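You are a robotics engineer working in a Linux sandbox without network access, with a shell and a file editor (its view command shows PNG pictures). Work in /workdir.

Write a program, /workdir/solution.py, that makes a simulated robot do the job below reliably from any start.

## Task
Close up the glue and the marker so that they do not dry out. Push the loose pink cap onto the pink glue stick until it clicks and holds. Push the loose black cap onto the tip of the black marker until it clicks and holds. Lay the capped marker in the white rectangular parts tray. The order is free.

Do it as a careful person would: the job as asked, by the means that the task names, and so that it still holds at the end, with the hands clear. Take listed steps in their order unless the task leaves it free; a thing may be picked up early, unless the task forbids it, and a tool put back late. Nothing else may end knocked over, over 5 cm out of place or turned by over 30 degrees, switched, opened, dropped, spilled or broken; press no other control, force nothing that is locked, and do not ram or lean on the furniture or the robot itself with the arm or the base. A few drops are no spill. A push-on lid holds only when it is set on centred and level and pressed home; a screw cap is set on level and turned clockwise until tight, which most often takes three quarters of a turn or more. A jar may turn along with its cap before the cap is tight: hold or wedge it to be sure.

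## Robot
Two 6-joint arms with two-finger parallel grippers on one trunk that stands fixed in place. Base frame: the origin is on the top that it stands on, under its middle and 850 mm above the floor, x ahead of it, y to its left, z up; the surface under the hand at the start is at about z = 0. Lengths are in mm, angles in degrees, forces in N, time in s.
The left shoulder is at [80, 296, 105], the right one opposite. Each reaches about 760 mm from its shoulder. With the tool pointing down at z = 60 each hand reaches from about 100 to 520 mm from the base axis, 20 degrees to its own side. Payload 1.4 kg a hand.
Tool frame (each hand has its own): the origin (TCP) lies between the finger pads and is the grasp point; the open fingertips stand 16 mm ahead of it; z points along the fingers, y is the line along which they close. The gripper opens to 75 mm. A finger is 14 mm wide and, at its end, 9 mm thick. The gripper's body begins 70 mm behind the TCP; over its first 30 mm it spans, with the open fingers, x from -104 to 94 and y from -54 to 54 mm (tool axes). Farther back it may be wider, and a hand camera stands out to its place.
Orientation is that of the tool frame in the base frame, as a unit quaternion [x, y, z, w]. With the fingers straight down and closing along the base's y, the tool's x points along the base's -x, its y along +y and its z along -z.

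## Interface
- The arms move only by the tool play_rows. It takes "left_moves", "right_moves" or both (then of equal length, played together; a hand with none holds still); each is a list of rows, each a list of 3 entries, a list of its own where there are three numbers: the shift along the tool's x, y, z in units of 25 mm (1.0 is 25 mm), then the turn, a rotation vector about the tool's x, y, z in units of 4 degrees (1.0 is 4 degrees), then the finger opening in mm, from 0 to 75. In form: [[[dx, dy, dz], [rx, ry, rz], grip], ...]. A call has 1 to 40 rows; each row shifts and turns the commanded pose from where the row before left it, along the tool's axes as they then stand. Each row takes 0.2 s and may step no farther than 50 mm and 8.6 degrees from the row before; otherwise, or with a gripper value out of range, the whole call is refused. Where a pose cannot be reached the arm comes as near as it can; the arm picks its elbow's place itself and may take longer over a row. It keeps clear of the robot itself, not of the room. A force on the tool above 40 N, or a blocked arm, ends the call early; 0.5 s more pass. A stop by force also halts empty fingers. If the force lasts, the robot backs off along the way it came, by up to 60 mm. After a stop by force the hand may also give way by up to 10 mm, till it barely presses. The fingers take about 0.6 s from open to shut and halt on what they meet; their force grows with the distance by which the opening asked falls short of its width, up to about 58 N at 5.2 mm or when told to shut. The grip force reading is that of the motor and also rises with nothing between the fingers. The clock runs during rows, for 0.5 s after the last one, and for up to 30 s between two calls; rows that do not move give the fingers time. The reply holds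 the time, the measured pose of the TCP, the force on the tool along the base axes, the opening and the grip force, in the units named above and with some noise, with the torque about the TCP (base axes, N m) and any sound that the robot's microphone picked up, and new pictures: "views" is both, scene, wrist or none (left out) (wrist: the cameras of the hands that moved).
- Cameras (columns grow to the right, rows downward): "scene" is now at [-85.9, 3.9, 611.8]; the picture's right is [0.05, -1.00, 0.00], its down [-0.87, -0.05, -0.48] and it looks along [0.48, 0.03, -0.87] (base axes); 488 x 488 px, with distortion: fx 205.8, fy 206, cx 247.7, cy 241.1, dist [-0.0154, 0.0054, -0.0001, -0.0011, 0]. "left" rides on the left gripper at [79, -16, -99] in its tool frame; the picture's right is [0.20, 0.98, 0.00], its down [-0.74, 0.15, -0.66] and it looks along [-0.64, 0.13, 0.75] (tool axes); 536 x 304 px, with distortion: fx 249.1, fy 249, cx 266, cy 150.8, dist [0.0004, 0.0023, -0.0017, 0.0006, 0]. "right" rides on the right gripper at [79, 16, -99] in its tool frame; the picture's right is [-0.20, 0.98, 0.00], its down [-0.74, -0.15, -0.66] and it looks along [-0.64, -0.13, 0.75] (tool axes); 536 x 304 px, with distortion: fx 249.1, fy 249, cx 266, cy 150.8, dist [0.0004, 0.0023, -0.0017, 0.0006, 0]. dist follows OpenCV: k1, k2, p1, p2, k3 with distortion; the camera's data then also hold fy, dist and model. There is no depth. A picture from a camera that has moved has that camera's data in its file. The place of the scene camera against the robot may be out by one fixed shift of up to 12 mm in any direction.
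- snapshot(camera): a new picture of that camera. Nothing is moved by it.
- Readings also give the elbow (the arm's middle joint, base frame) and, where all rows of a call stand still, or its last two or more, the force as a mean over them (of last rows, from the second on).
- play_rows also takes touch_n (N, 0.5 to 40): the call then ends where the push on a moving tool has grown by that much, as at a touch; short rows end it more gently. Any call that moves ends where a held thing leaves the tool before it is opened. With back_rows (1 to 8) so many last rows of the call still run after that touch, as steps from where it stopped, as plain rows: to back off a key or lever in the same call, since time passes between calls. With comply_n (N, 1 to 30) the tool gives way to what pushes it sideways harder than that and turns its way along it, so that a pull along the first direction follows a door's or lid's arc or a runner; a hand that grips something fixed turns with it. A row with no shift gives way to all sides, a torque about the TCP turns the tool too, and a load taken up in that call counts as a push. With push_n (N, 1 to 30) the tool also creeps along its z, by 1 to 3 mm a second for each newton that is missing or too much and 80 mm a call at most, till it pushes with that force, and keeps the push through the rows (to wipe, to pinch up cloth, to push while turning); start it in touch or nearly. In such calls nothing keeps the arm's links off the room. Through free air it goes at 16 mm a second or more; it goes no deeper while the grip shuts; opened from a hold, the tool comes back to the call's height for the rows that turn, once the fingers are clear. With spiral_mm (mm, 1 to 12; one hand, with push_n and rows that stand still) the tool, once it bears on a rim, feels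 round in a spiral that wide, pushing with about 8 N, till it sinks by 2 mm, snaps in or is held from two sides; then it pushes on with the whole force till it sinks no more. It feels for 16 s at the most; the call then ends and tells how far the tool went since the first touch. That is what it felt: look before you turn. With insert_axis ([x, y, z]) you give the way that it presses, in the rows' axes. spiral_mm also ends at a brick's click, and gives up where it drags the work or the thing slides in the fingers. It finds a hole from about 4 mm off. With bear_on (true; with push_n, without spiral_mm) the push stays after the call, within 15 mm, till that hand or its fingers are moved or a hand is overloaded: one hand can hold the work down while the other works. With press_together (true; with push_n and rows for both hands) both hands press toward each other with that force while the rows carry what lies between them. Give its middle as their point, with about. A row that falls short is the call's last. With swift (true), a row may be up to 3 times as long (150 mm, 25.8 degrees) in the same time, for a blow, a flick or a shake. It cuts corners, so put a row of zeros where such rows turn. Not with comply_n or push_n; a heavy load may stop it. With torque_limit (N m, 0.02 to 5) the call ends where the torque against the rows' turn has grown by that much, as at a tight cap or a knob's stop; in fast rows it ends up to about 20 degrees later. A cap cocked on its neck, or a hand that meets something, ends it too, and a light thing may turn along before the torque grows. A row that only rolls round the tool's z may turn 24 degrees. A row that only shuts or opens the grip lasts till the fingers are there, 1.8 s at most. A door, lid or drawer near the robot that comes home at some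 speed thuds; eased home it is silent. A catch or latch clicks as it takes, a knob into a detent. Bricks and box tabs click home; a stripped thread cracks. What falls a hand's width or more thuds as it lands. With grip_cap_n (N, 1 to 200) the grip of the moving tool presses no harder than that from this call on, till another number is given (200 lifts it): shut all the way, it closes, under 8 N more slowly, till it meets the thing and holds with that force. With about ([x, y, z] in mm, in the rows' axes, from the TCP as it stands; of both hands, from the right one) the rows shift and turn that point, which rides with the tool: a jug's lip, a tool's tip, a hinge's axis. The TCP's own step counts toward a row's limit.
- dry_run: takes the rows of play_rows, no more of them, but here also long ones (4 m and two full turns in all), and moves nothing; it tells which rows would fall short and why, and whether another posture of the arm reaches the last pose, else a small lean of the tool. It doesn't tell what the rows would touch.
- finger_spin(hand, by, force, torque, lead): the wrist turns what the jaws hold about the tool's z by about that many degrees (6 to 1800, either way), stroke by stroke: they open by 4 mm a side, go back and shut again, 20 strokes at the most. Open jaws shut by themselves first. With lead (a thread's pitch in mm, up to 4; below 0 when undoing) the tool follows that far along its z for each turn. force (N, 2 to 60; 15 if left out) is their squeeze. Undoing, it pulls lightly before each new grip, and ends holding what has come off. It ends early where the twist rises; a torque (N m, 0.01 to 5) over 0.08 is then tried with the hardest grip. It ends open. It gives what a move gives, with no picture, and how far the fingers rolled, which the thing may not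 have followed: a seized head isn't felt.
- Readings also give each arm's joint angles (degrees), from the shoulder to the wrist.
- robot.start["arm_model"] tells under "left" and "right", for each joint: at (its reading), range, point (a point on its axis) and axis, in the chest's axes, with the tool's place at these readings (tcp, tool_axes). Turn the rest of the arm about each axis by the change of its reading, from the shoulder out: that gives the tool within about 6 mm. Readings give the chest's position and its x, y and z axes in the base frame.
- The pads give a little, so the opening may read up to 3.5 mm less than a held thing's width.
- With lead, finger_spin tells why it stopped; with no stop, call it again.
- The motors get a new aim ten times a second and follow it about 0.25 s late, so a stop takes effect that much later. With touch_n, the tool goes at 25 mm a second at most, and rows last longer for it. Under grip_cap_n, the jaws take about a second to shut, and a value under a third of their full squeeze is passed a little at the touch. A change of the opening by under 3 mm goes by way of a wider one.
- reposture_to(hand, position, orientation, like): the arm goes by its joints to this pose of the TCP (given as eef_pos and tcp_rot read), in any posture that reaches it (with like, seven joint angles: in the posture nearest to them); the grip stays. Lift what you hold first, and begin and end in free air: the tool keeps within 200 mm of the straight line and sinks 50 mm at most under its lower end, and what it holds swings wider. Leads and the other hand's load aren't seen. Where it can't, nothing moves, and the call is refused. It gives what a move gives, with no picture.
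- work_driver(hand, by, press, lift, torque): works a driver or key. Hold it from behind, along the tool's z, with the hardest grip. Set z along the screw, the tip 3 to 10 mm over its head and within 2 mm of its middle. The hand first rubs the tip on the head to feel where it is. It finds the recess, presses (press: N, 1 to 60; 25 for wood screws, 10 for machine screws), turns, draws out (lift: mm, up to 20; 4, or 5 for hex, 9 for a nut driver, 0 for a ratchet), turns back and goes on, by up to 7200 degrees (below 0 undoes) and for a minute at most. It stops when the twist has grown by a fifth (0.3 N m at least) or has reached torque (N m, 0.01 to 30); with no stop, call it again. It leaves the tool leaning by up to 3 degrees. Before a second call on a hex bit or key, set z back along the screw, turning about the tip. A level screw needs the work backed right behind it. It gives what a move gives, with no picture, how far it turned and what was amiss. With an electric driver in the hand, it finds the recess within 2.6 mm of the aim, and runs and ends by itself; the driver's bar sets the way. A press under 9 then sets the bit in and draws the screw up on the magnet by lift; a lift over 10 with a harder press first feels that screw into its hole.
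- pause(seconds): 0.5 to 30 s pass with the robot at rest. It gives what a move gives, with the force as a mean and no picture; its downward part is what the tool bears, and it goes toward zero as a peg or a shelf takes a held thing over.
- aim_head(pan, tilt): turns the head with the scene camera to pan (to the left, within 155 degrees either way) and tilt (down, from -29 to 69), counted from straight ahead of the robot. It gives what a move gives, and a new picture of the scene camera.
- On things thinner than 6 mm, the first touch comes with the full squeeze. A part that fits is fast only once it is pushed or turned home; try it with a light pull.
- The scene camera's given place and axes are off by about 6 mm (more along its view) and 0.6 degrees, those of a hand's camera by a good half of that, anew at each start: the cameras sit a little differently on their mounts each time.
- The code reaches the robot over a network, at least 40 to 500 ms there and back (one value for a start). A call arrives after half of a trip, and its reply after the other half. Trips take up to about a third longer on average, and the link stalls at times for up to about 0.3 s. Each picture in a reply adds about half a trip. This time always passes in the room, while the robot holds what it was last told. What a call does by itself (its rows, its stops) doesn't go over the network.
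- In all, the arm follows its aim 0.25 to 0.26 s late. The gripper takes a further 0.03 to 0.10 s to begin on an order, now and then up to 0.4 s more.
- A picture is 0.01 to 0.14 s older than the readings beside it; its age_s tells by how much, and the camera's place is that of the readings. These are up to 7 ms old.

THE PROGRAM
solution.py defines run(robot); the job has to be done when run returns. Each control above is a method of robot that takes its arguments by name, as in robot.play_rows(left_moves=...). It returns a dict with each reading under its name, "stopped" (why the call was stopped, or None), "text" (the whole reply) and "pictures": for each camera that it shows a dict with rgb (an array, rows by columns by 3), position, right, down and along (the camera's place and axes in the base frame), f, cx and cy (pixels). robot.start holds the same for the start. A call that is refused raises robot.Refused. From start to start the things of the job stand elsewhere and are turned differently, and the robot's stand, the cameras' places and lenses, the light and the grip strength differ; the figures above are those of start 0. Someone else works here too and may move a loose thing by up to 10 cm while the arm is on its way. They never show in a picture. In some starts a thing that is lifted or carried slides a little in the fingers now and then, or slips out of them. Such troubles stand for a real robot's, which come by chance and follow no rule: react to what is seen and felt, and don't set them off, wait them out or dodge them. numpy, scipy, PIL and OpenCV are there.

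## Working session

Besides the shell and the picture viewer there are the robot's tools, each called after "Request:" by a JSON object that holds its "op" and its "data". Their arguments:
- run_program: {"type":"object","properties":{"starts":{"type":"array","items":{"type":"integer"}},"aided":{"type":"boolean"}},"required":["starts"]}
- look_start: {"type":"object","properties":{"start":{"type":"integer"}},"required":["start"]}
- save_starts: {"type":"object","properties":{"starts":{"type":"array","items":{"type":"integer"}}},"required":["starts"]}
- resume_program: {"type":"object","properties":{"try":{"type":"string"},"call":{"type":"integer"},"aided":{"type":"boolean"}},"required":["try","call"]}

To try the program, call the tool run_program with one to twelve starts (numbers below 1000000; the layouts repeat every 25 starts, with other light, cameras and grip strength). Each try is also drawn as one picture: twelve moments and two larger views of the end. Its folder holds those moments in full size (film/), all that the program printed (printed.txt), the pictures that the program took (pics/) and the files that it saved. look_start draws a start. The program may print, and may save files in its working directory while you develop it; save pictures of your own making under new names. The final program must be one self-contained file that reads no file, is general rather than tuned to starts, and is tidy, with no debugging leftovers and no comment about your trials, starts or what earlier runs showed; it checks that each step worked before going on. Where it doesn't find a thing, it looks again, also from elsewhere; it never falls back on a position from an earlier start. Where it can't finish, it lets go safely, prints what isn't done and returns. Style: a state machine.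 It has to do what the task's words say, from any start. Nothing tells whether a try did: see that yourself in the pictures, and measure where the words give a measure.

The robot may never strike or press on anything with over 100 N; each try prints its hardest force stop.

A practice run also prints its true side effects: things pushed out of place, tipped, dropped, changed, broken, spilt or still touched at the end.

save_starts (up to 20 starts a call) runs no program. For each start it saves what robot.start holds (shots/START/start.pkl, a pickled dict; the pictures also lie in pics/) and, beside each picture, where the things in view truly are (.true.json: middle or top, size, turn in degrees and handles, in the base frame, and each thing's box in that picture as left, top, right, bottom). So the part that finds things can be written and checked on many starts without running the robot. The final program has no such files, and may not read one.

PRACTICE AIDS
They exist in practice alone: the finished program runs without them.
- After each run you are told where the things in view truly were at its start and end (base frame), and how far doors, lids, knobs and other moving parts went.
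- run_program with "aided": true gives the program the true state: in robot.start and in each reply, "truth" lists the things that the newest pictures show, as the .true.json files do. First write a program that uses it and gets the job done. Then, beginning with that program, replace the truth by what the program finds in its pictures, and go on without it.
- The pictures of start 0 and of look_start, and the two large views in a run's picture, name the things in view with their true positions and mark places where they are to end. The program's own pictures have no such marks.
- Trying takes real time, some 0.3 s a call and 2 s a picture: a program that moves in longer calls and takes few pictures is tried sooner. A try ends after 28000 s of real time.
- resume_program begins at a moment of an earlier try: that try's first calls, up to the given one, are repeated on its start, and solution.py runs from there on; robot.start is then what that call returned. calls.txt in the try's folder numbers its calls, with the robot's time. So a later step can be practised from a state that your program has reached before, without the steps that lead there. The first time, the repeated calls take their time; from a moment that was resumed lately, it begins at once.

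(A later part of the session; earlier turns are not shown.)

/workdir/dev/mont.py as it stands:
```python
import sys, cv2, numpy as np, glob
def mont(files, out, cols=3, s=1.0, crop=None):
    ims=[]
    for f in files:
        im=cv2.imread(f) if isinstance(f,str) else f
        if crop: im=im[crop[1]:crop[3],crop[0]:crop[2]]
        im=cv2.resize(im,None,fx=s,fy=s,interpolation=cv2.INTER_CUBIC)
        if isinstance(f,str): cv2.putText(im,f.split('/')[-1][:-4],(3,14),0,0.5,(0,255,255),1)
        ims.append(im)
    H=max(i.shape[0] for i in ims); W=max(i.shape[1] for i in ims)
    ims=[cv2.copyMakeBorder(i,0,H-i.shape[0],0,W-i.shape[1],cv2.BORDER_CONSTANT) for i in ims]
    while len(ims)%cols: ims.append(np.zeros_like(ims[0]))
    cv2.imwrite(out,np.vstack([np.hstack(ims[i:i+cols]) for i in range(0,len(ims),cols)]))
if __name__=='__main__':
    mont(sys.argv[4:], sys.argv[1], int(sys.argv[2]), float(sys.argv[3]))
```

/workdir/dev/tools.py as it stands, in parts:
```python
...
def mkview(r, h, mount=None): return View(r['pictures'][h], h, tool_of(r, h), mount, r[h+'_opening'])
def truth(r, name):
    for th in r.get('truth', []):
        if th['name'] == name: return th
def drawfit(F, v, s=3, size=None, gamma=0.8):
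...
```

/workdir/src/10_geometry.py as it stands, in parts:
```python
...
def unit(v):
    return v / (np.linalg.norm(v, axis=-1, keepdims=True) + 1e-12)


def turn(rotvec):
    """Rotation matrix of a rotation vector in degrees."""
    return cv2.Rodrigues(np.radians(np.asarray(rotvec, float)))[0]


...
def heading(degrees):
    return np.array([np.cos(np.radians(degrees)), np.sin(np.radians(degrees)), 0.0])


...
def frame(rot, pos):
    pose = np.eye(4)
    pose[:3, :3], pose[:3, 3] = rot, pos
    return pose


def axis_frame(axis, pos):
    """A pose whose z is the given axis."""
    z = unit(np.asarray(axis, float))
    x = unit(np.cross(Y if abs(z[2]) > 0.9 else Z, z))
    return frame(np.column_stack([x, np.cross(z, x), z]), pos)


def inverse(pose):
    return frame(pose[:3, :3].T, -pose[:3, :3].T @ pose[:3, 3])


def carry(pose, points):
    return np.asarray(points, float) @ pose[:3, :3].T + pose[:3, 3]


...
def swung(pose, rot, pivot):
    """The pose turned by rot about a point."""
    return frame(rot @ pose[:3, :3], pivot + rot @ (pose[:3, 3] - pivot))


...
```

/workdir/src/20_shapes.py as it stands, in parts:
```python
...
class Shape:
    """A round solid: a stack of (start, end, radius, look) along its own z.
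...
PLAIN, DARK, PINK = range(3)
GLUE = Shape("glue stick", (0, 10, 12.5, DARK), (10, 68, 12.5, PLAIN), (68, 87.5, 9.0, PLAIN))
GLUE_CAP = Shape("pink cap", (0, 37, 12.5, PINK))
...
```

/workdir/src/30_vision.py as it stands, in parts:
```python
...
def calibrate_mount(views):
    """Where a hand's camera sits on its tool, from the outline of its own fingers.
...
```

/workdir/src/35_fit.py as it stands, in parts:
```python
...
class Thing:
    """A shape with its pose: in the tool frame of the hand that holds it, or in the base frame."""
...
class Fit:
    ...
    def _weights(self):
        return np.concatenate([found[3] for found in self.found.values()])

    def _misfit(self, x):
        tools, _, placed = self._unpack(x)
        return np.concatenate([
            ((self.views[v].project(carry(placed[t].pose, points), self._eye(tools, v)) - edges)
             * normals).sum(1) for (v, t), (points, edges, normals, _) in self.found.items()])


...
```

View /tmp/m2.png

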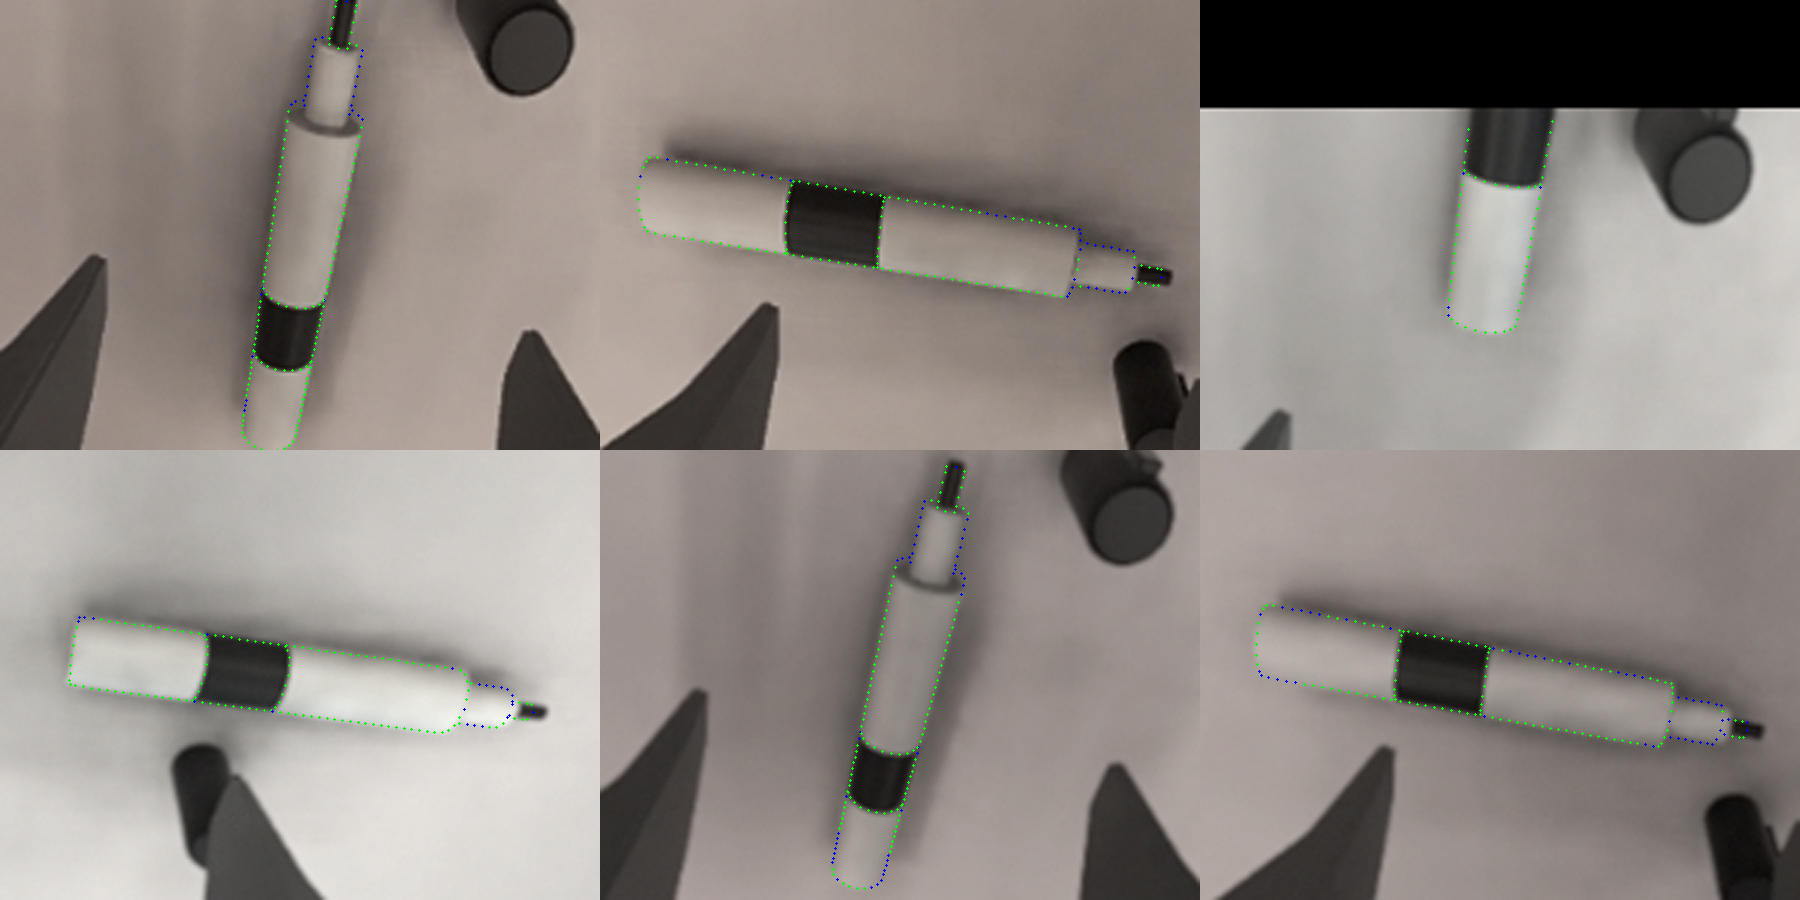

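```bash
cd /workdir; cat > dev/dims.py <<'EOF'
from tools import *
def refit_dims(shape, cases, sig, iters=5):
    """cases: list of functions shape -> Fit (with the thing index). sig: prior sigma for boundaries then radii"""
    b0=np.array([shape.sections[0][0]]+[s[1] for s in shape.sections],float); r0=np.array([s[2] for s in shape.sections],float)
    looks=[s[3] for s in shape.sections]; z0=np.r_[b0,r0]; z=z0.copy(); nb=len(b0)
    for it in range(iters):
        sh=Shape(shape.name,*[(z[i],z[i+1],z[nb+i]+1e-4*i,looks[i]) for i in range(len(looks))])
        H=np.diag(np.array(sig,float)**-2); g=H@(z-z0); sups=[]; fits=[]
        for case in cases:
            F,ti=case(sh); s=np.mean([v for (h,t),v in F.support.items() if t==ti]); sups.append(s); fits.append(F)
            if s<.4: continue
            r=F._misfit(F.x); w=3*F._weights()/(1+(r/(1.5 if it<2 else .6))**2)
            Jx=np.array([F._misfit(F.x+1e-3*e)-r for e in np.eye(len(F.x))]).T/1e-3
            Jz=[]; keep=dict(F.found)
            for k in range(len(z)):
                for key,(P,e,n,ww) in keep.items():
                    if key[1]!=ti: continue
                    P=P.copy(); rad=np.hypot(P[:,0],P[:,1])
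                    if k<nb: P[np.abs(P[:,2]-z[k])<1e-6,2]+=1e-3
                    else:
                        m=np.abs(rad-z[k]-1e-4*(k-nb))<2e-5; P[m,:2]*=(1+1e-3/rad[m])[:,None]
                    F.found[key]=(P,e,n,ww)
                Jz.append((F._misfit(F.x)-r)/1e-3); F.found=dict(keep)
            Jz=np.array(Jz).T
            A=Jx.T@(Jx*w[:,None])+np.diag(F.sigma**-2.); B=Jx.T@(Jz*w[:,None]); gx=Jx.T@(w*r)+F.x/F.sigma**2
            H+=Jz.T@(Jz*w[:,None])-B.T@np.linalg.solve(A,B); g+=Jz.T@(w*r)-B.T@np.linalg.solve(A,gx)
        z=z-np.linalg.solve(H,g); print(it,z[:nb],z[nb:],np.round(np.median(sups),2))
    return fits
if __name__=='__main__':
    C={}
    for f in sorted(glob.glob('/workdir/runs/006_start*/log.pkl')):
        log=pickle.load(open(f,'rb')); M={h:calibrate_mount([mkview(r,h) for hh,r,tag in log if hh==h and tag=='finger'])[0] for h in HANDS}
        for h,r,tag in log:
            if tag=='finger': continue
            v=mkview(r,h,M[h])
            if tag=='marker':
                t=truth(r,'marker'); c=np.array(t['centre'],float); pose=axis_frame(Y,c-58.5*Y)
            else:
                c=np.array(truth(r,{'pink':'glue cap','stick':'glue stick','black':'marker cap'}[tag])['centre'],float); c[2]=0; pose=frame(np.eye(3),c)
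            C.setdefault(tag,[]).append(lambda sh,v=v,pose=pose:(Fit([v],[Thing(sh,pose)],[[35]]),0))
    fm=refit_dims(Shape('m',(0,30,8,PLAIN),(30,50,8,DARK),(50,94,8,PLAIN),(94,108,4.3,PLAIN),(108,117,1.8,DARK)),C['marker'],[.01,3,3,3,3,.02,1,1,1,1,1])
    fs=refit_dims(GLUE,C['stick'],[.01,2,2,.3,1,.05,1])
    fb=refit_dims(MARKER_CAP,C['black'],[.01,.02,1])
    fp=refit_dims(GLUE_CAP,C['pink'],[.01,.02,1])
    for n,fs_ in (('m',fm),('s',fs),('b',fb),('p',fp)): print(n,np.array([F.x[2] for F in fs_]), np.array([list(F.support.values())[0] for F in fs_]))
    mont([drawfit(F,0,3,(70,170)) for F in fs[:8]]+[drawfit(F,0,3,(70,80)) for F in fb+fp[:2]],'/tmp/m.png',8)
EOF
cd dev; python3 dims.py
```

```text
0 [  0.    30.21  50.29  93.9  107.88 117.  ] [7.81 7.94 7.78 4.01 1.82] 0.86
1 [  0.    30.36  50.34  93.52 107.78 117.  ] [7.7  7.87 7.68 3.94 1.79] 0.86
2 [  0.    30.35  50.3   93.32 107.83 117.  ] [7.7  7.83 7.67 3.94 1.78] 0.88
3 [  0.    30.3   50.22  93.16 107.95 117.  ] [7.69 7.81 7.67 3.94 1.78] 0.88
4 [  0.    30.22  50.1   92.99 108.14 117.  ] [7.68 7.8  7.66 3.93 1.78] 0.88
0 [-0.   10.46 67.74 87.58] [12.73 12.49  8.91] 0.78
1 [ 0.   10.61 67.34 87.51] [12.79 12.49  8.91] 0.78
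2 [ 0.   10.64 66.94 87.47] [12.82 12.5   8.91] 0.78
3 [ 0.   10.67 66.69 87.5 ] [12.84 12.51  8.91] 0.76
4 [-0.   10.69 66.5  87.59] [12.81 12.5   8.92] 0.76
0 [ 0. 35.] [7.98] 0.67
1 [ 0. 35.] [7.78] 0.69
2 [ 0. 35.] [7.62] 0.71
3 [ 0. 35.] [7.56] 0.7
4 [ 0. 35.] [7.54] 0.7
0 [ 0. 37.] [12.44] 1.0
1 [ 0. 37.] [12.36] 1.0
2 [ 0. 37.] [12.3] 1.0
3 [ 0. 37.] [12.28] 1.0
4 [ 0. 37.] [12.27] 1.0
m [-1.46  0.64  1.32  5.61  0.27  3.3   1.34  1.14  0.38  2.51  0.61  1.62] [0.92 0.96 0.97 0.9  0.82 0.85 0.95 0.92 0.83 0.81 0.85 0.86]
s [ -1.78   1.95   2.86   0.08   1.79  -2.01   0.85   2.83  -2.34  -4.5   -1.07  -1.86   2.58   3.93  -5.73  -9.07  -3.91 -11.5    3.48   1.05   2.64   3.18   9.38   6.3 ] [0.89 0.83 0.38 0.87 0.76 0.21 0.79 0.66 0.71 0.61 0.77 0.74 0.86 0.79 0.74 0.84 0.72 0.7  0.83 0.76 0.64 0.78 0.32 0.83]
b [0.71 2.33 3.24 0.2  3.58 2.5 ] [0.71 0.69 0.71 0.71 0.69 0.69]
p [ 0.69  2.08 -1.15  1.95 -0.18  1.74] [1.   1.   1.   1.   0.41 1.  ]
```

View /tmp/m.png

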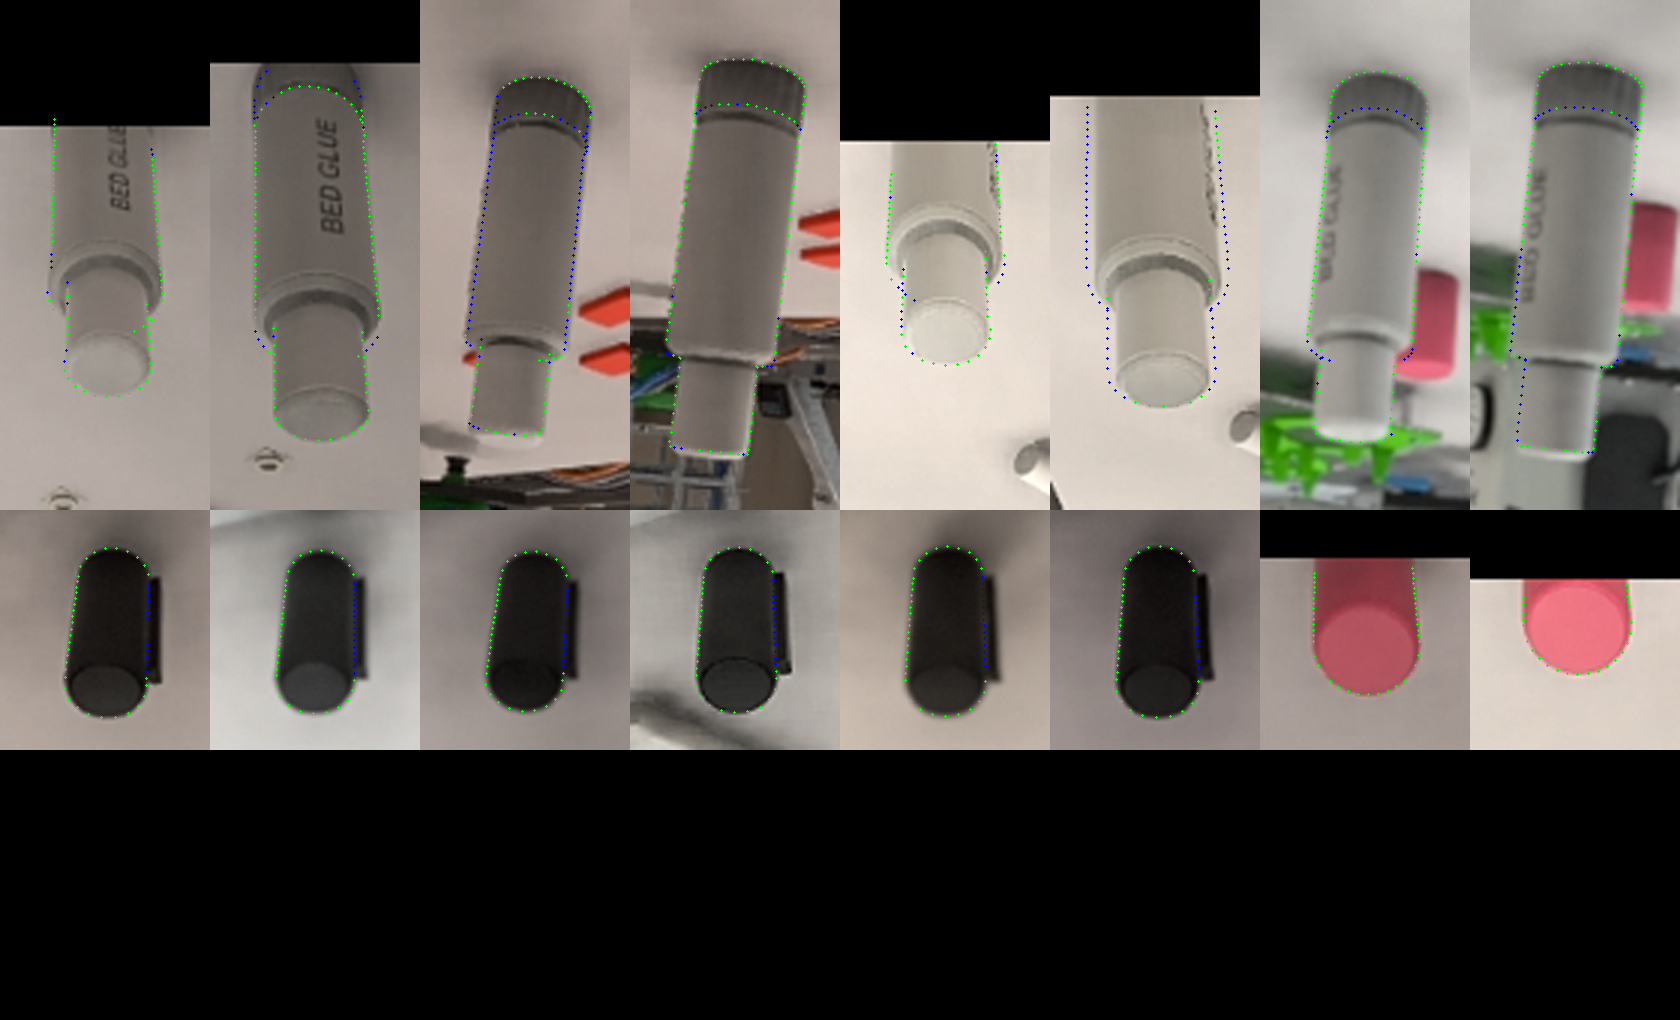

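```bash
cd /workdir; cat > src/50_arm.py <<'EOF'
# ---------------------------------------------------------------- arms

DOWN = np.diag([-1.0, 1.0, -1.0])


def attitude(yaw, pitch=0.0, lean=0.0):
    """Fingers down, camera at the back as seen along yaw; pitch tips the fingers forward."""
    return turn(Z * yaw) @ turn(-Y * pitch) @ turn(X * lean) @ DOWN


def spin(axis, radians):
    return Rotation.from_rotvec(np.outer(radians, axis))


def angle_about(axis, a, b):
    along = (a @ axis) * (b @ axis)
    return np.arctan2(np.cross(a, b) @ axis, (a * b).sum(-1) - along)


class Chain:
    """Kinematics of one arm: a base joint, three parallel joints, a tilt and a roll."""

    def __init__(self, model, chest):
        self.used = [i for i, (low, high) in enumerate(model["range"]) if high > low]
        self.zero = np.array(model["at"], float)[self.used]
        self.range = np.array(model["range"], float)[self.used]
        self.points = np.array(model["point"], float)[self.used] + chest
        self.axes = unit(np.array(model["axis"], float)[self.used])
        u, _, vt = np.linalg.svd(np.array(model["tool_axes"], float).T)
        self.home = frame(u @ vt, np.array(model["tcp"]) + chest)
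        self.base = self.points[0] * (1, 1, 0)

    def pose(self, angles):
        pose = self.home
        for point, axis, angle in zip(self.points[::-1], self.axes[::-1], (angles - self.zero)[::-1]):
            pose = swung(pose, turn(axis * angle), point)
        return pose

    def solve(self, poses):
        """Joint angles for each pose, and the degrees left to the nearest joint limit."""
        move = np.reshape(poses, (-1, 4, 4)) @ inverse(self.home)
        base, shoulder, elbow, wrist, tilt_point, roll_point = self.points
        up, side, _, _, tilt_axis, roll_axis = self.axes
        cross = roll_point + roll_axis * ((tilt_point - roll_point) @ roll_axis)
        goal = move[:, :3, :3] @ cross + move[:, :3, 3]
        swing = angle_about(up, cross - base, goal - base)
        goal = spin(up, -swing).apply(goal - base) + base
        rest = spin(up, -swing) * Rotation.from_matrix(move[:, :3, :3])
        pointing = rest.apply(roll_axis)
        sense = np.sign(np.cross(tilt_axis, roll_axis) @ side)
        tilt = sense * (np.arcsin((pointing @ side).clip(-1, 1)) - np.arcsin(roll_axis @ side))
        pitch = angle_about(side, spin(tilt_axis, tilt).apply(roll_axis), pointing)
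        roll = angle_about(roll_axis, side,
                           (spin(tilt_axis, -tilt) * spin(side, -pitch) * rest).apply(side))
        span = goal - spin(side, pitch).apply(cross - wrist) - shoulder
        upper, fore = elbow - shoulder, wrist - elbow
        cosine = ((span ** 2).sum(1) - upper @ upper - fore @ fore) / (
            2 * np.linalg.norm(upper) * np.linalg.norm(fore))
        bent = angle_about(side, upper, fore)
        bend = np.sign(bent) * np.arccos(cosine.clip(-1, 1)) - bent
        lift = angle_about(side, upper + spin(side, bend).apply(fore), span)
        angles = self.zero + np.degrees([swing, lift, bend, pitch - lift - bend, tilt, roll]).T
        middle = self.range.mean(1)
        angles = (angles - middle + 180) % 360 - 180 + middle
        room = np.minimum(angles - self.range[:, 0], self.range[:, 1] - angles).min(1)
        straight = np.degrees(np.arccos(cosine.clip(-1, 1)))
        return angles, np.minimum(room, straight - 15)


def hand_points(opening, side):
    """Points on the outside of a hand, in its tool frame."""
    points = []
    for z in (17, 11, 4, -4, -12, -22, -32, -42, -52, -62):
        far = np.interp(z, (-62, -45, -20, 17), (-100, -60, -34, -8))
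        thick = np.interp(z, (-50, -11, 17), (25, 9, 5))
        for x in np.linspace(7, far, int((7 - far) / 12) + 2):
            out = opening / 2 + thick * (1 if z > -12 else max(0.4, 1 + x / 100))
            points += [(x, s * y, z) for s in (1, -1) for y in (opening / 2, out)]
    for x, y, z in itertools.product(np.linspace(-104, 12, 8), np.linspace(-54, 54, 7), (-66, -95)):
        points.append((x, y, z))
    for x, y, z in itertools.product((62, 79, 96), (-18, 0, 18), (-84, -118)):
        points.append((x, y - 16 * side, z))
    points += [(x, -16 * side, -122) for x in (0, 20, 40)]
    for angle, z in itertools.product(range(0, 360, 45), (-120, -150, -180, -210)):
        points.append(heading(angle) * 36 + (-44, 0, z))
    return np.array(points, float)


EOF
python3 - <<'EOF'
import re
p='/workdir/src/20_shapes.py'; s=open(p).read()
s=s[:s.index('GLUE = Shape')]+'''GLUE = Shape("glue stick", (0, 13, 12.7, DARK), (13, 66.5, 12.5, PLAIN), (66.5, 87.6, 8.9, PLAIN))
GLUE_CAP = Shape("pink cap", (0, 37, 12.35, PINK))
MARKER = Shape("marker", (0, 30.2, 7.7, PLAIN), (30.2, 50.1, 7.8, DARK), (50.1, 93, 7.7, PLAIN),
               (93, 108.1, 3.95, PLAIN), (108.1, 117, 1.8, DARK))
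MARKER_CAP = Shape("black cap", (0, 35, 7.6, DARK))


'''
open(p,'w').write(s)
EOF
cat > dev/t2.py <<'EOF'
from tools import *
s=pickle.load(open('/workdir/shots/0/start.pkl','rb'))
C={h:Chain(s['arm_model'][h],np.array(s['chest position'])) for h in HANDS}
rng=np.random.default_rng(0)
for h in HANDS:
    q=rng.uniform([-60,-20,30,-80,10,-110],[60,70,140,80,170,110],(200,6))
    P=np.array([C[h].pose(x) for x in q]); a,room=C[h].solve(P); print(np.percentile(np.abs(a-q).max(1),[50,90,95]))
from scipy.spatial import cKDTree
def holds(c):
    left=axis_frame(X,np.array([-78.,0,11])); left[:3,:3]=np.column_stack([-Z,Y,X])   # local x -> camera side
    d=np.array([np.sin(np.radians(c)),0,np.cos(np.radians(c))])
    right=frame(np.column_stack([np.cross(-Y,-d)*1,-Y,-d]),np.array([-1,0,8.])+23*d)
    return left,right
for c in (10,20,30,65,90):
    HL,HR=holds(c); res=[]
    G=np.array(list(itertools.product((240,280,320,360),(-60,0,60,120),(90,120,150),range(-180,-29,15),range(0,76,15),range(-90,91,15))),float)
    def T(G,roll):
        u=np.stack([np.cos(np.radians(G[:,3]))*np.cos(np.radians(G[:,4])),np.sin(np.radians(G[:,3]))*np.cos(np.radians(G[:,4])),np.sin(np.radians(G[:,4]))],1)
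        top=unit(Z-u*u[:,2:]); m=top*np.cos(np.radians(roll))[:,None]+np.cross(u,top)*np.sin(np.radians(roll))[:,None]
        P=np.tile(np.eye(4),(len(G),1,1)); P[:,:3,0]=m; P[:,:3,1]=np.cross(u,m); P[:,:3,2]=u; P[:,:3,3]=G[:,:3]; return P
    TL=T(G,G[:,5])@frame(np.eye(3),-93*Z)@inverse(HL); rl=C['left'].solve(TL)[1]
    def bg(TT,side,J):
        cam=TT[:,:3,:3]@np.array([79,-16*side,-99.])+TT[:,:3,3]; d=unit(J-cam); t=-J[:,2]/np.minimum(d[:,2],-.01); return J+d*t[:,None],np.degrees(np.arcsin(-d[:,2])),d
    for dr in (-110,-90,-70,70,90,110):
        TR=T(G,G[:,5]+dr)@inverse(HR); rr=np.minimum(C['right'].solve(TR)[1],C['right'].solve(T(G,G[:,5]+dr)@frame(np.eye(3),45*Z)@inverse(HR))[1])
        bl,el,dl=bg(TL,1,G[:,:3]); br,er,dR=bg(TR,-1,G[:,:3])
        low=np.minimum((TL[:,2,:3]@hand_points(16,1).T).min(1)+TL[:,2,3],(TR[:,2,:3]@hand_points(16,-1).T).min(1)+TR[:,2,3])
        gap=cKDTree(carry(TL[0],hand_points(16,1))).query(carry(TR[0],hand_points(16,-1)))[0].min()
        sc=np.minimum.reduce([rl,rr,el-15,er-15,low-20])
        i=np.argmax(sc); print(c,dr,'gap',round(gap),'score',round(sc[i]),G[i],'room',round(rl[i]),round(rr[i]),'el',round(el[i]),round(er[i]),bl[i][:2].round(),br[i][:2].round(),'low',round(low[i]))
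EOF
cd dev; python3 t2.py
```

```text
[0.01 0.02 0.02]
[0.01 0.01 0.02]
10 -110 gap 21 score 27 [ 240.    0.  120. -165.   30.   60.] room 33 37 el 46 42 [ 296. -103.] [299. 120.] low 53
10 -90 gap 21 score 30 [ 240.  -60.  120. -165.   30.   45.] room 38 33 el 58 45 [ 270. -127.] [293.  47.] low 75
10 -70 gap 21 score 33 [ 240.    0.   90. -165.   30.   30.] room 39 36 el 71 48 [251. -29.] [276.  71.] low 58
10 70 gap 21 score 31 [ 360.   60.   90. -105.   45.    0.] room 31 35 el 74 50 [343.  40.] [434.  78.] low 60
10 90 gap 21 score 28 [ 280.    0.  120. -120.   60.    0.] room 28 35 el 59 45 [231. -51.] [399. -12.] low 55
10 110 gap 21 score 27 [ 240.    0.  150. -105.   60.  -15.] room 27 29 el 56 43 [160. -61.] [398.  34.] low 77
20 -110 gap 20 score 27 [ 240.  -60.  120. -180.   30.   60.] room 31 35 el 46 42 [ 267. -174.] [304.  55.] low 53
20 -90 gap 20 score 31 [ 240.  -60.  120. -165.   30.   45.] room 38 33 el 58 46 [ 270. -127.] [267.  52.] low 75
20 -70 gap 20 score 32 [ 240.   60.   90. -165.   30.   30.] room 32 32 el 71 50 [251.  31.] [258. 134.] low 65
20 70 gap 20 score 30 [ 360.   60.   90. -105.   45.    0.] room 31 31 el 74 45 [343.  40.] [449.  63.] low 60
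20 90 gap 20 score 27 [ 240.    0.  120. -105.   60.  -15.] room 27 29 el 56 45 [176. -49.] [357. -20.] low 47
20 110 gap 20 score 24 [240.   0. 150. -90.  60. -30.] room 24 29 el 51 43 [136. -66.] [400.  26.] low 67
30 -110 gap 19 score 26 [ 240.  -60.  120. -180.   30.   60.] room 31 39 el 46 41 [ 267. -174.] [280.  71.] low 53
30 -90 gap 20 score 30 [ 240.  -60.  120. -180.   30.   45.] room 37 38 el 58 45 [ 252. -133.] [272.  54.] low 75
30 -70 gap 19 score 36 [ 240.   60.   90. -180.   15.   45.] room 42 36 el 53 56 [274.   2.] [274. 110.] low 58
30 70 gap 19 score 26 [320.  60. 120. -90.  60. -15.] room 27 26 el 56 48 [270.  -4.] [422.  21.] low 47
30 90 gap 20 score 24 [280.  60. 150. -75.  60. -30.] room 24 25 el 51 45 [196. -31.] [428.  59.] low 67
30 110 gap 19 score 20 [240.   0. 150. -90.  60. -30.] room 24 33 el 51 35 [136. -66.] [451.  10.] low 67
65 -110 gap 20 score 18 [ 240.    0.  150. -180.   30.   75.] room 21 20 el 33 39 [ 312. -219.] [144. 160.] low 63
65 -90 gap 20 score 24 [ 240.  120.   90. -180.   15.   60.] room 27 24 el 40 50 [288.  25.] [212. 191.] low 51
65 -70 gap 20 score 25 [ 240.   60.   90. -180.   15.   30.] room 30 25 el 65 41 [267.  28.] [211. 161.] low 73
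65 70 gap 20 score 16 [360.  60. 120. -75.  45. -30.] room 16 18 el 57 35 [290.  22.] [504. -36.] low 64
65 90 gap 20 score 17 [320.  60. 120. -60.  45. -45.] room 17 36 el 46 32 [221.   0.] [505.  16.] low 47
65 110 gap 20 score 14 [280.  60. 150. -45.  45. -60.] room 14 49 el 35 30 [110. -64.] [542.  91.] low 60
90 -110 gap 23 score 13 [ 240.  120.   90. -180.    0.   60.] room 29 14 el 32 28 [324.   6.] [149. 267.] low 74
90 -90 gap 23 score 13 [ 240.  120.   90. -180.    0.   45.] room 43 13 el 44 32 [305.  53.] [160. 242.] low 74
90 -70 gap 13 score 12 [ 240.  120.   90. -180.    0.   30.] room 35 12 el 54 36 [296.  84.] [168. 222.] low 75
90 70 gap 13 score 9 [360.  60.  90. -60.  30. -45.] room 9 12 el 44 30 [271.  35.] [473. -46.] low 45
90 90 gap 23 score 8 [360.  60.  90. -60.  30. -45.] room 9 27 el 44 23 [271.  35.] [556. -33.] low 45
90 110 gap 23 score 5 [320.  60. 120. -45.  30. -60.] room 7 43 el 32 20 [147. -26.] [649.  23.] low 53
```

```bash
cd /workdir && ls -la . src dev && wc -l src/*.py && cat src/00_head.py src/10_geometry.py src/20_shapes.py
```

```text
.:
total 36
drwxr-xr-x  8 agent agent 4096 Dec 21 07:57 .
drwxr-xr-x 22 root  root  4096 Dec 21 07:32 ..
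drwxr-xr-x  2 agent agent 4096 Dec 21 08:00 dev
drwxr-xr-x  2 agent agent 4096 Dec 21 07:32 pics
drwxr-xr-x 11 agent agent 4096 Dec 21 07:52 runs
drwxr-xr-x 27 agent agent 4096 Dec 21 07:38 shots
-rw-r--r--  1 agent agent 3037 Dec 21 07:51 solution.py
drwxr-xr-x  2 agent agent 4096 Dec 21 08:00 src
drwxr-xr-x  3 agent agent 4096 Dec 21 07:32 start0

dev:
total 68
drwxr-xr-x 2 agent agent 4096 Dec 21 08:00 .
drwxr-xr-x 8 agent agent 4096 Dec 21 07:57 ..
-rw-r--r-- 1 agent agent 1142 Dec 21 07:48 a2.py
-rw-r--r-- 1 agent agent 1146 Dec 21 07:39 base.py
-rw-r--r-- 1 agent agent 1195 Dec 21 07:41 cam.py
-rw-r--r-- 1 agent agent 3112 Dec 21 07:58 dims.py
-rw-r--r-- 1 agent agent 1206 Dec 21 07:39 e1.py
-rw-r--r-- 1 agent agent 1163 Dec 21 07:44 e2.py
-rw-r--r-- 1 agent agent 1278 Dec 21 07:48 e3.py
-rw-r--r-- 1 agent agent 1891 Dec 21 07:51 e4.py
-rw-r--r-- 1 agent agent 1969 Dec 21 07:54 fing.py
-rw-r--r-- 1 agent agent 3544 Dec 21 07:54 fing2.py
-rw-r--r-- 1 agent agent 1658 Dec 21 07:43 kin.py
-rw-r--r-- 1 agent agent  823 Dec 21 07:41 mont.py
-rw-r--r-- 1 agent agent 1363 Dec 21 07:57 t1.py
-rw-r--r-- 1 agent agent 2340 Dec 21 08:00 t2.py
-rw-r--r-- 1 agent agent 1530 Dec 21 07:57 tools.py

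src:
total 48
drwxr-xr-x 2 agent agent 4096 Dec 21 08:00 .
drwxr-xr-x 8 agent agent 4096 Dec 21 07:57 ..
-rw-r--r-- 1 agent agent  175 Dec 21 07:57 00_head.py
-rw-r--r-- 1 agent agent 1862 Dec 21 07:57 10_geometry.py
-rw-r--r-- 1 agent agent 3566 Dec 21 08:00 20_shapes.py
-rw-r--r-- 1 agent agent 9785 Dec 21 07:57 30_vision.py
-rw-r--r-- 1 agent agent 6122 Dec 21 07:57 35_fit.py
-rw-r--r-- 1 agent agent 4381 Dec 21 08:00 50_arm.py
    8 src/00_head.py
   73 src/10_geometry.py
   73 src/20_shapes.py
  195 src/30_vision.py
  128 src/35_fit.py
   88 src/50_arm.py
  565 total
"""Cap the glue stick and the marker, and lay the capped marker in the tray."""

import itertools

import cv2
import numpy as np
from scipy.spatial.transform import Rotation

# ---------------------------------------------------------------- geometry

X, Y, Z = np.eye(3)
HANDS = ("left", "right")
OTHER = {"left": "right", "right": "left"}
SIDE = {"left": 1.0, "right": -1.0}


def unit(v):
    return v / (np.linalg.norm(v, axis=-1, keepdims=True) + 1e-12)


def turn(rotvec):
    """Rotation matrix of a rotation vector in degrees."""
    return cv2.Rodrigues(np.radians(np.asarray(rotvec, float)))[0]


def turn_vector(rot):
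    return Rotation.from_matrix(rot).as_rotvec(degrees=True)


def turn_between(a, b):
    """The shortest rotation that takes direction a to direction b."""
    return turn(unit(np.cross(a, b)) * angle_between(a, b))


def angle_between(a, b):
    return np.degrees(np.arctan2(np.linalg.norm(np.cross(a, b)), np.dot(a, b)))


def heading(degrees):
    return np.array([np.cos(np.radians(degrees)), np.sin(np.radians(degrees)), 0.0])


def bearing(v):
    return np.degrees(np.arctan2(v[1], v[0]))


def frame(rot, pos):
    pose = np.eye(4)
    pose[:3, :3], pose[:3, 3] = rot, pos
    return pose


def axis_frame(axis, pos):
    """A pose whose z is the given axis."""
    z = unit(np.asarray(axis, float))
    x = unit(np.cross(Y if abs(z[2]) > 0.9 else Z, z))
    return frame(np.column_stack([x, np.cross(z, x), z]), pos)


def inverse(pose):
    return frame(pose[:3, :3].T, -pose[:3, :3].T @ pose[:3, 3])


def carry(pose, points):
    return np.asarray(points, float) @ pose[:3, :3].T + pose[:3, 3]


def shifted(pose, shift):
    return frame(pose[:3, :3], pose[:3, 3] + shift)


def swung(pose, rot, pivot):
    """The pose turned by rot about a point."""
    return frame(rot @ pose[:3, :3], pivot + rot @ (pose[:3, 3] - pivot))


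def between(a, b, share):
    rot = turn(share * turn_vector(b[:3, :3] @ a[:3, :3].T))
    return frame(rot @ a[:3, :3], a[:3, 3] + share * (b[:3, 3] - a[:3, 3]))


# ---------------------------------------------------------------- the things


class Shape:
    """A round solid: a stack of (start, end, radius, look) along its own z.

    A cap's z runs from its mouth to its closed end, a body's from its foot to its tip.
    """

    def __init__(self, name, *sections):
        self.name = name
        self.sections = sections
        self.length = max(s[1] for s in sections)
        self.radius = max(s[2] for s in sections)

    def outline(self, eye, spacing=2.0):
        """Points, tangents, outward directions and looks of the edges seen from eye."""
        reach, facing = np.hypot(*eye[:2]), np.arctan2(eye[1], eye[0])
        parts = []

        def add(angle, radius, height, out, look):
            angle, height = np.broadcast_arrays(angle, height)
            radial = np.column_stack([np.cos(angle), np.sin(angle), 0 * angle])
            points = radial * radius + np.outer(height, Z)
            if out == 0:
                tangent, outward = np.tile(Z, (len(angle), 1)), radial
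            else:
                tangent, outward = np.cross(Z, radial), np.tile(Z * out, (len(angle), 1))
            parts.append((points, tangent, outward, np.full(len(angle), look)))

        for i, (start, end, radius, look) in enumerate(self.sections):
            half = np.arccos(min(radius / reach, 1.0))
            if end - start > 2.5:
                heights = np.linspace(start + 1, end - 1, max(2, int((end - start) / spacing)))
                for sign in (1, -1):
                    add(facing + sign * half, radius, heights, 0, look)
            for height, out in ((start, -1), (end, 1)):
                beside = self.sections[i + out] if 0 <= i + out < len(self.sections) else None
                arc = np.linspace(-0.85, 0.85, max(3, int(2.6 * radius / spacing)))
                if beside is None or beside[2] < radius - 0.6:
                    if (eye[2] - height) * out > 0:
                        add(facing + np.pi + arc * (np.pi - half), radius, height, out, look)
                    else:
                        add(facing + arc * half, radius, height, out, look)
                elif look == DARK and beside[3] != DARK:
                    add(facing + arc * half, radius, height, out, look)
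        return [np.concatenate(column) for column in zip(*parts)]

    def hides(self, eye, points, grow=0.0):
        """Which of the points the solid hides from eye."""
        ray = eye - points
        a = (ray[:, :2] ** 2).sum(1) + 1e-9
        b = (ray[:, :2] * points[:, :2]).sum(1)
        rise = np.where(np.abs(ray[:, 2]) < 1e-6, 1e-6, ray[:, 2])
        hidden = np.zeros(len(points), bool)
        for start, end, radius, _ in self.sections:
            gap = b * b - a * ((points[:, :2] ** 2).sum(1) - (radius + grow) ** 2)
            root = np.sqrt(np.maximum(gap, 0))
            low, high = np.sort([(start - grow - points[:, 2]) / rise,
                                 (end + grow - points[:, 2]) / rise], axis=0)
            enter = np.maximum(np.maximum((-b - root) / a, low), 0)
            hidden |= (gap > 0) & (enter < np.minimum((-b + root) / a, high))
        return hidden


PLAIN, DARK, PINK = range(3)
GLUE = Shape("glue stick", (0, 13, 12.7, DARK), (13, 66.5, 12.5, PLAIN), (66.5, 87.6, 8.9, PLAIN))
GLUE_CAP = Shape("pink cap", (0, 37, 12.35, PINK))
MARKER = Shape("marker", (0, 30.2, 7.7, PLAIN), (30.2, 50.1, 7.8, DARK), (50.1, 93, 7.7, PLAIN),
               (93, 108.1, 3.95, PLAIN), (108.1, 117, 1.8, DARK))
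MARKER_CAP = Shape("black cap", (0, 35, 7.6, DARK))
```

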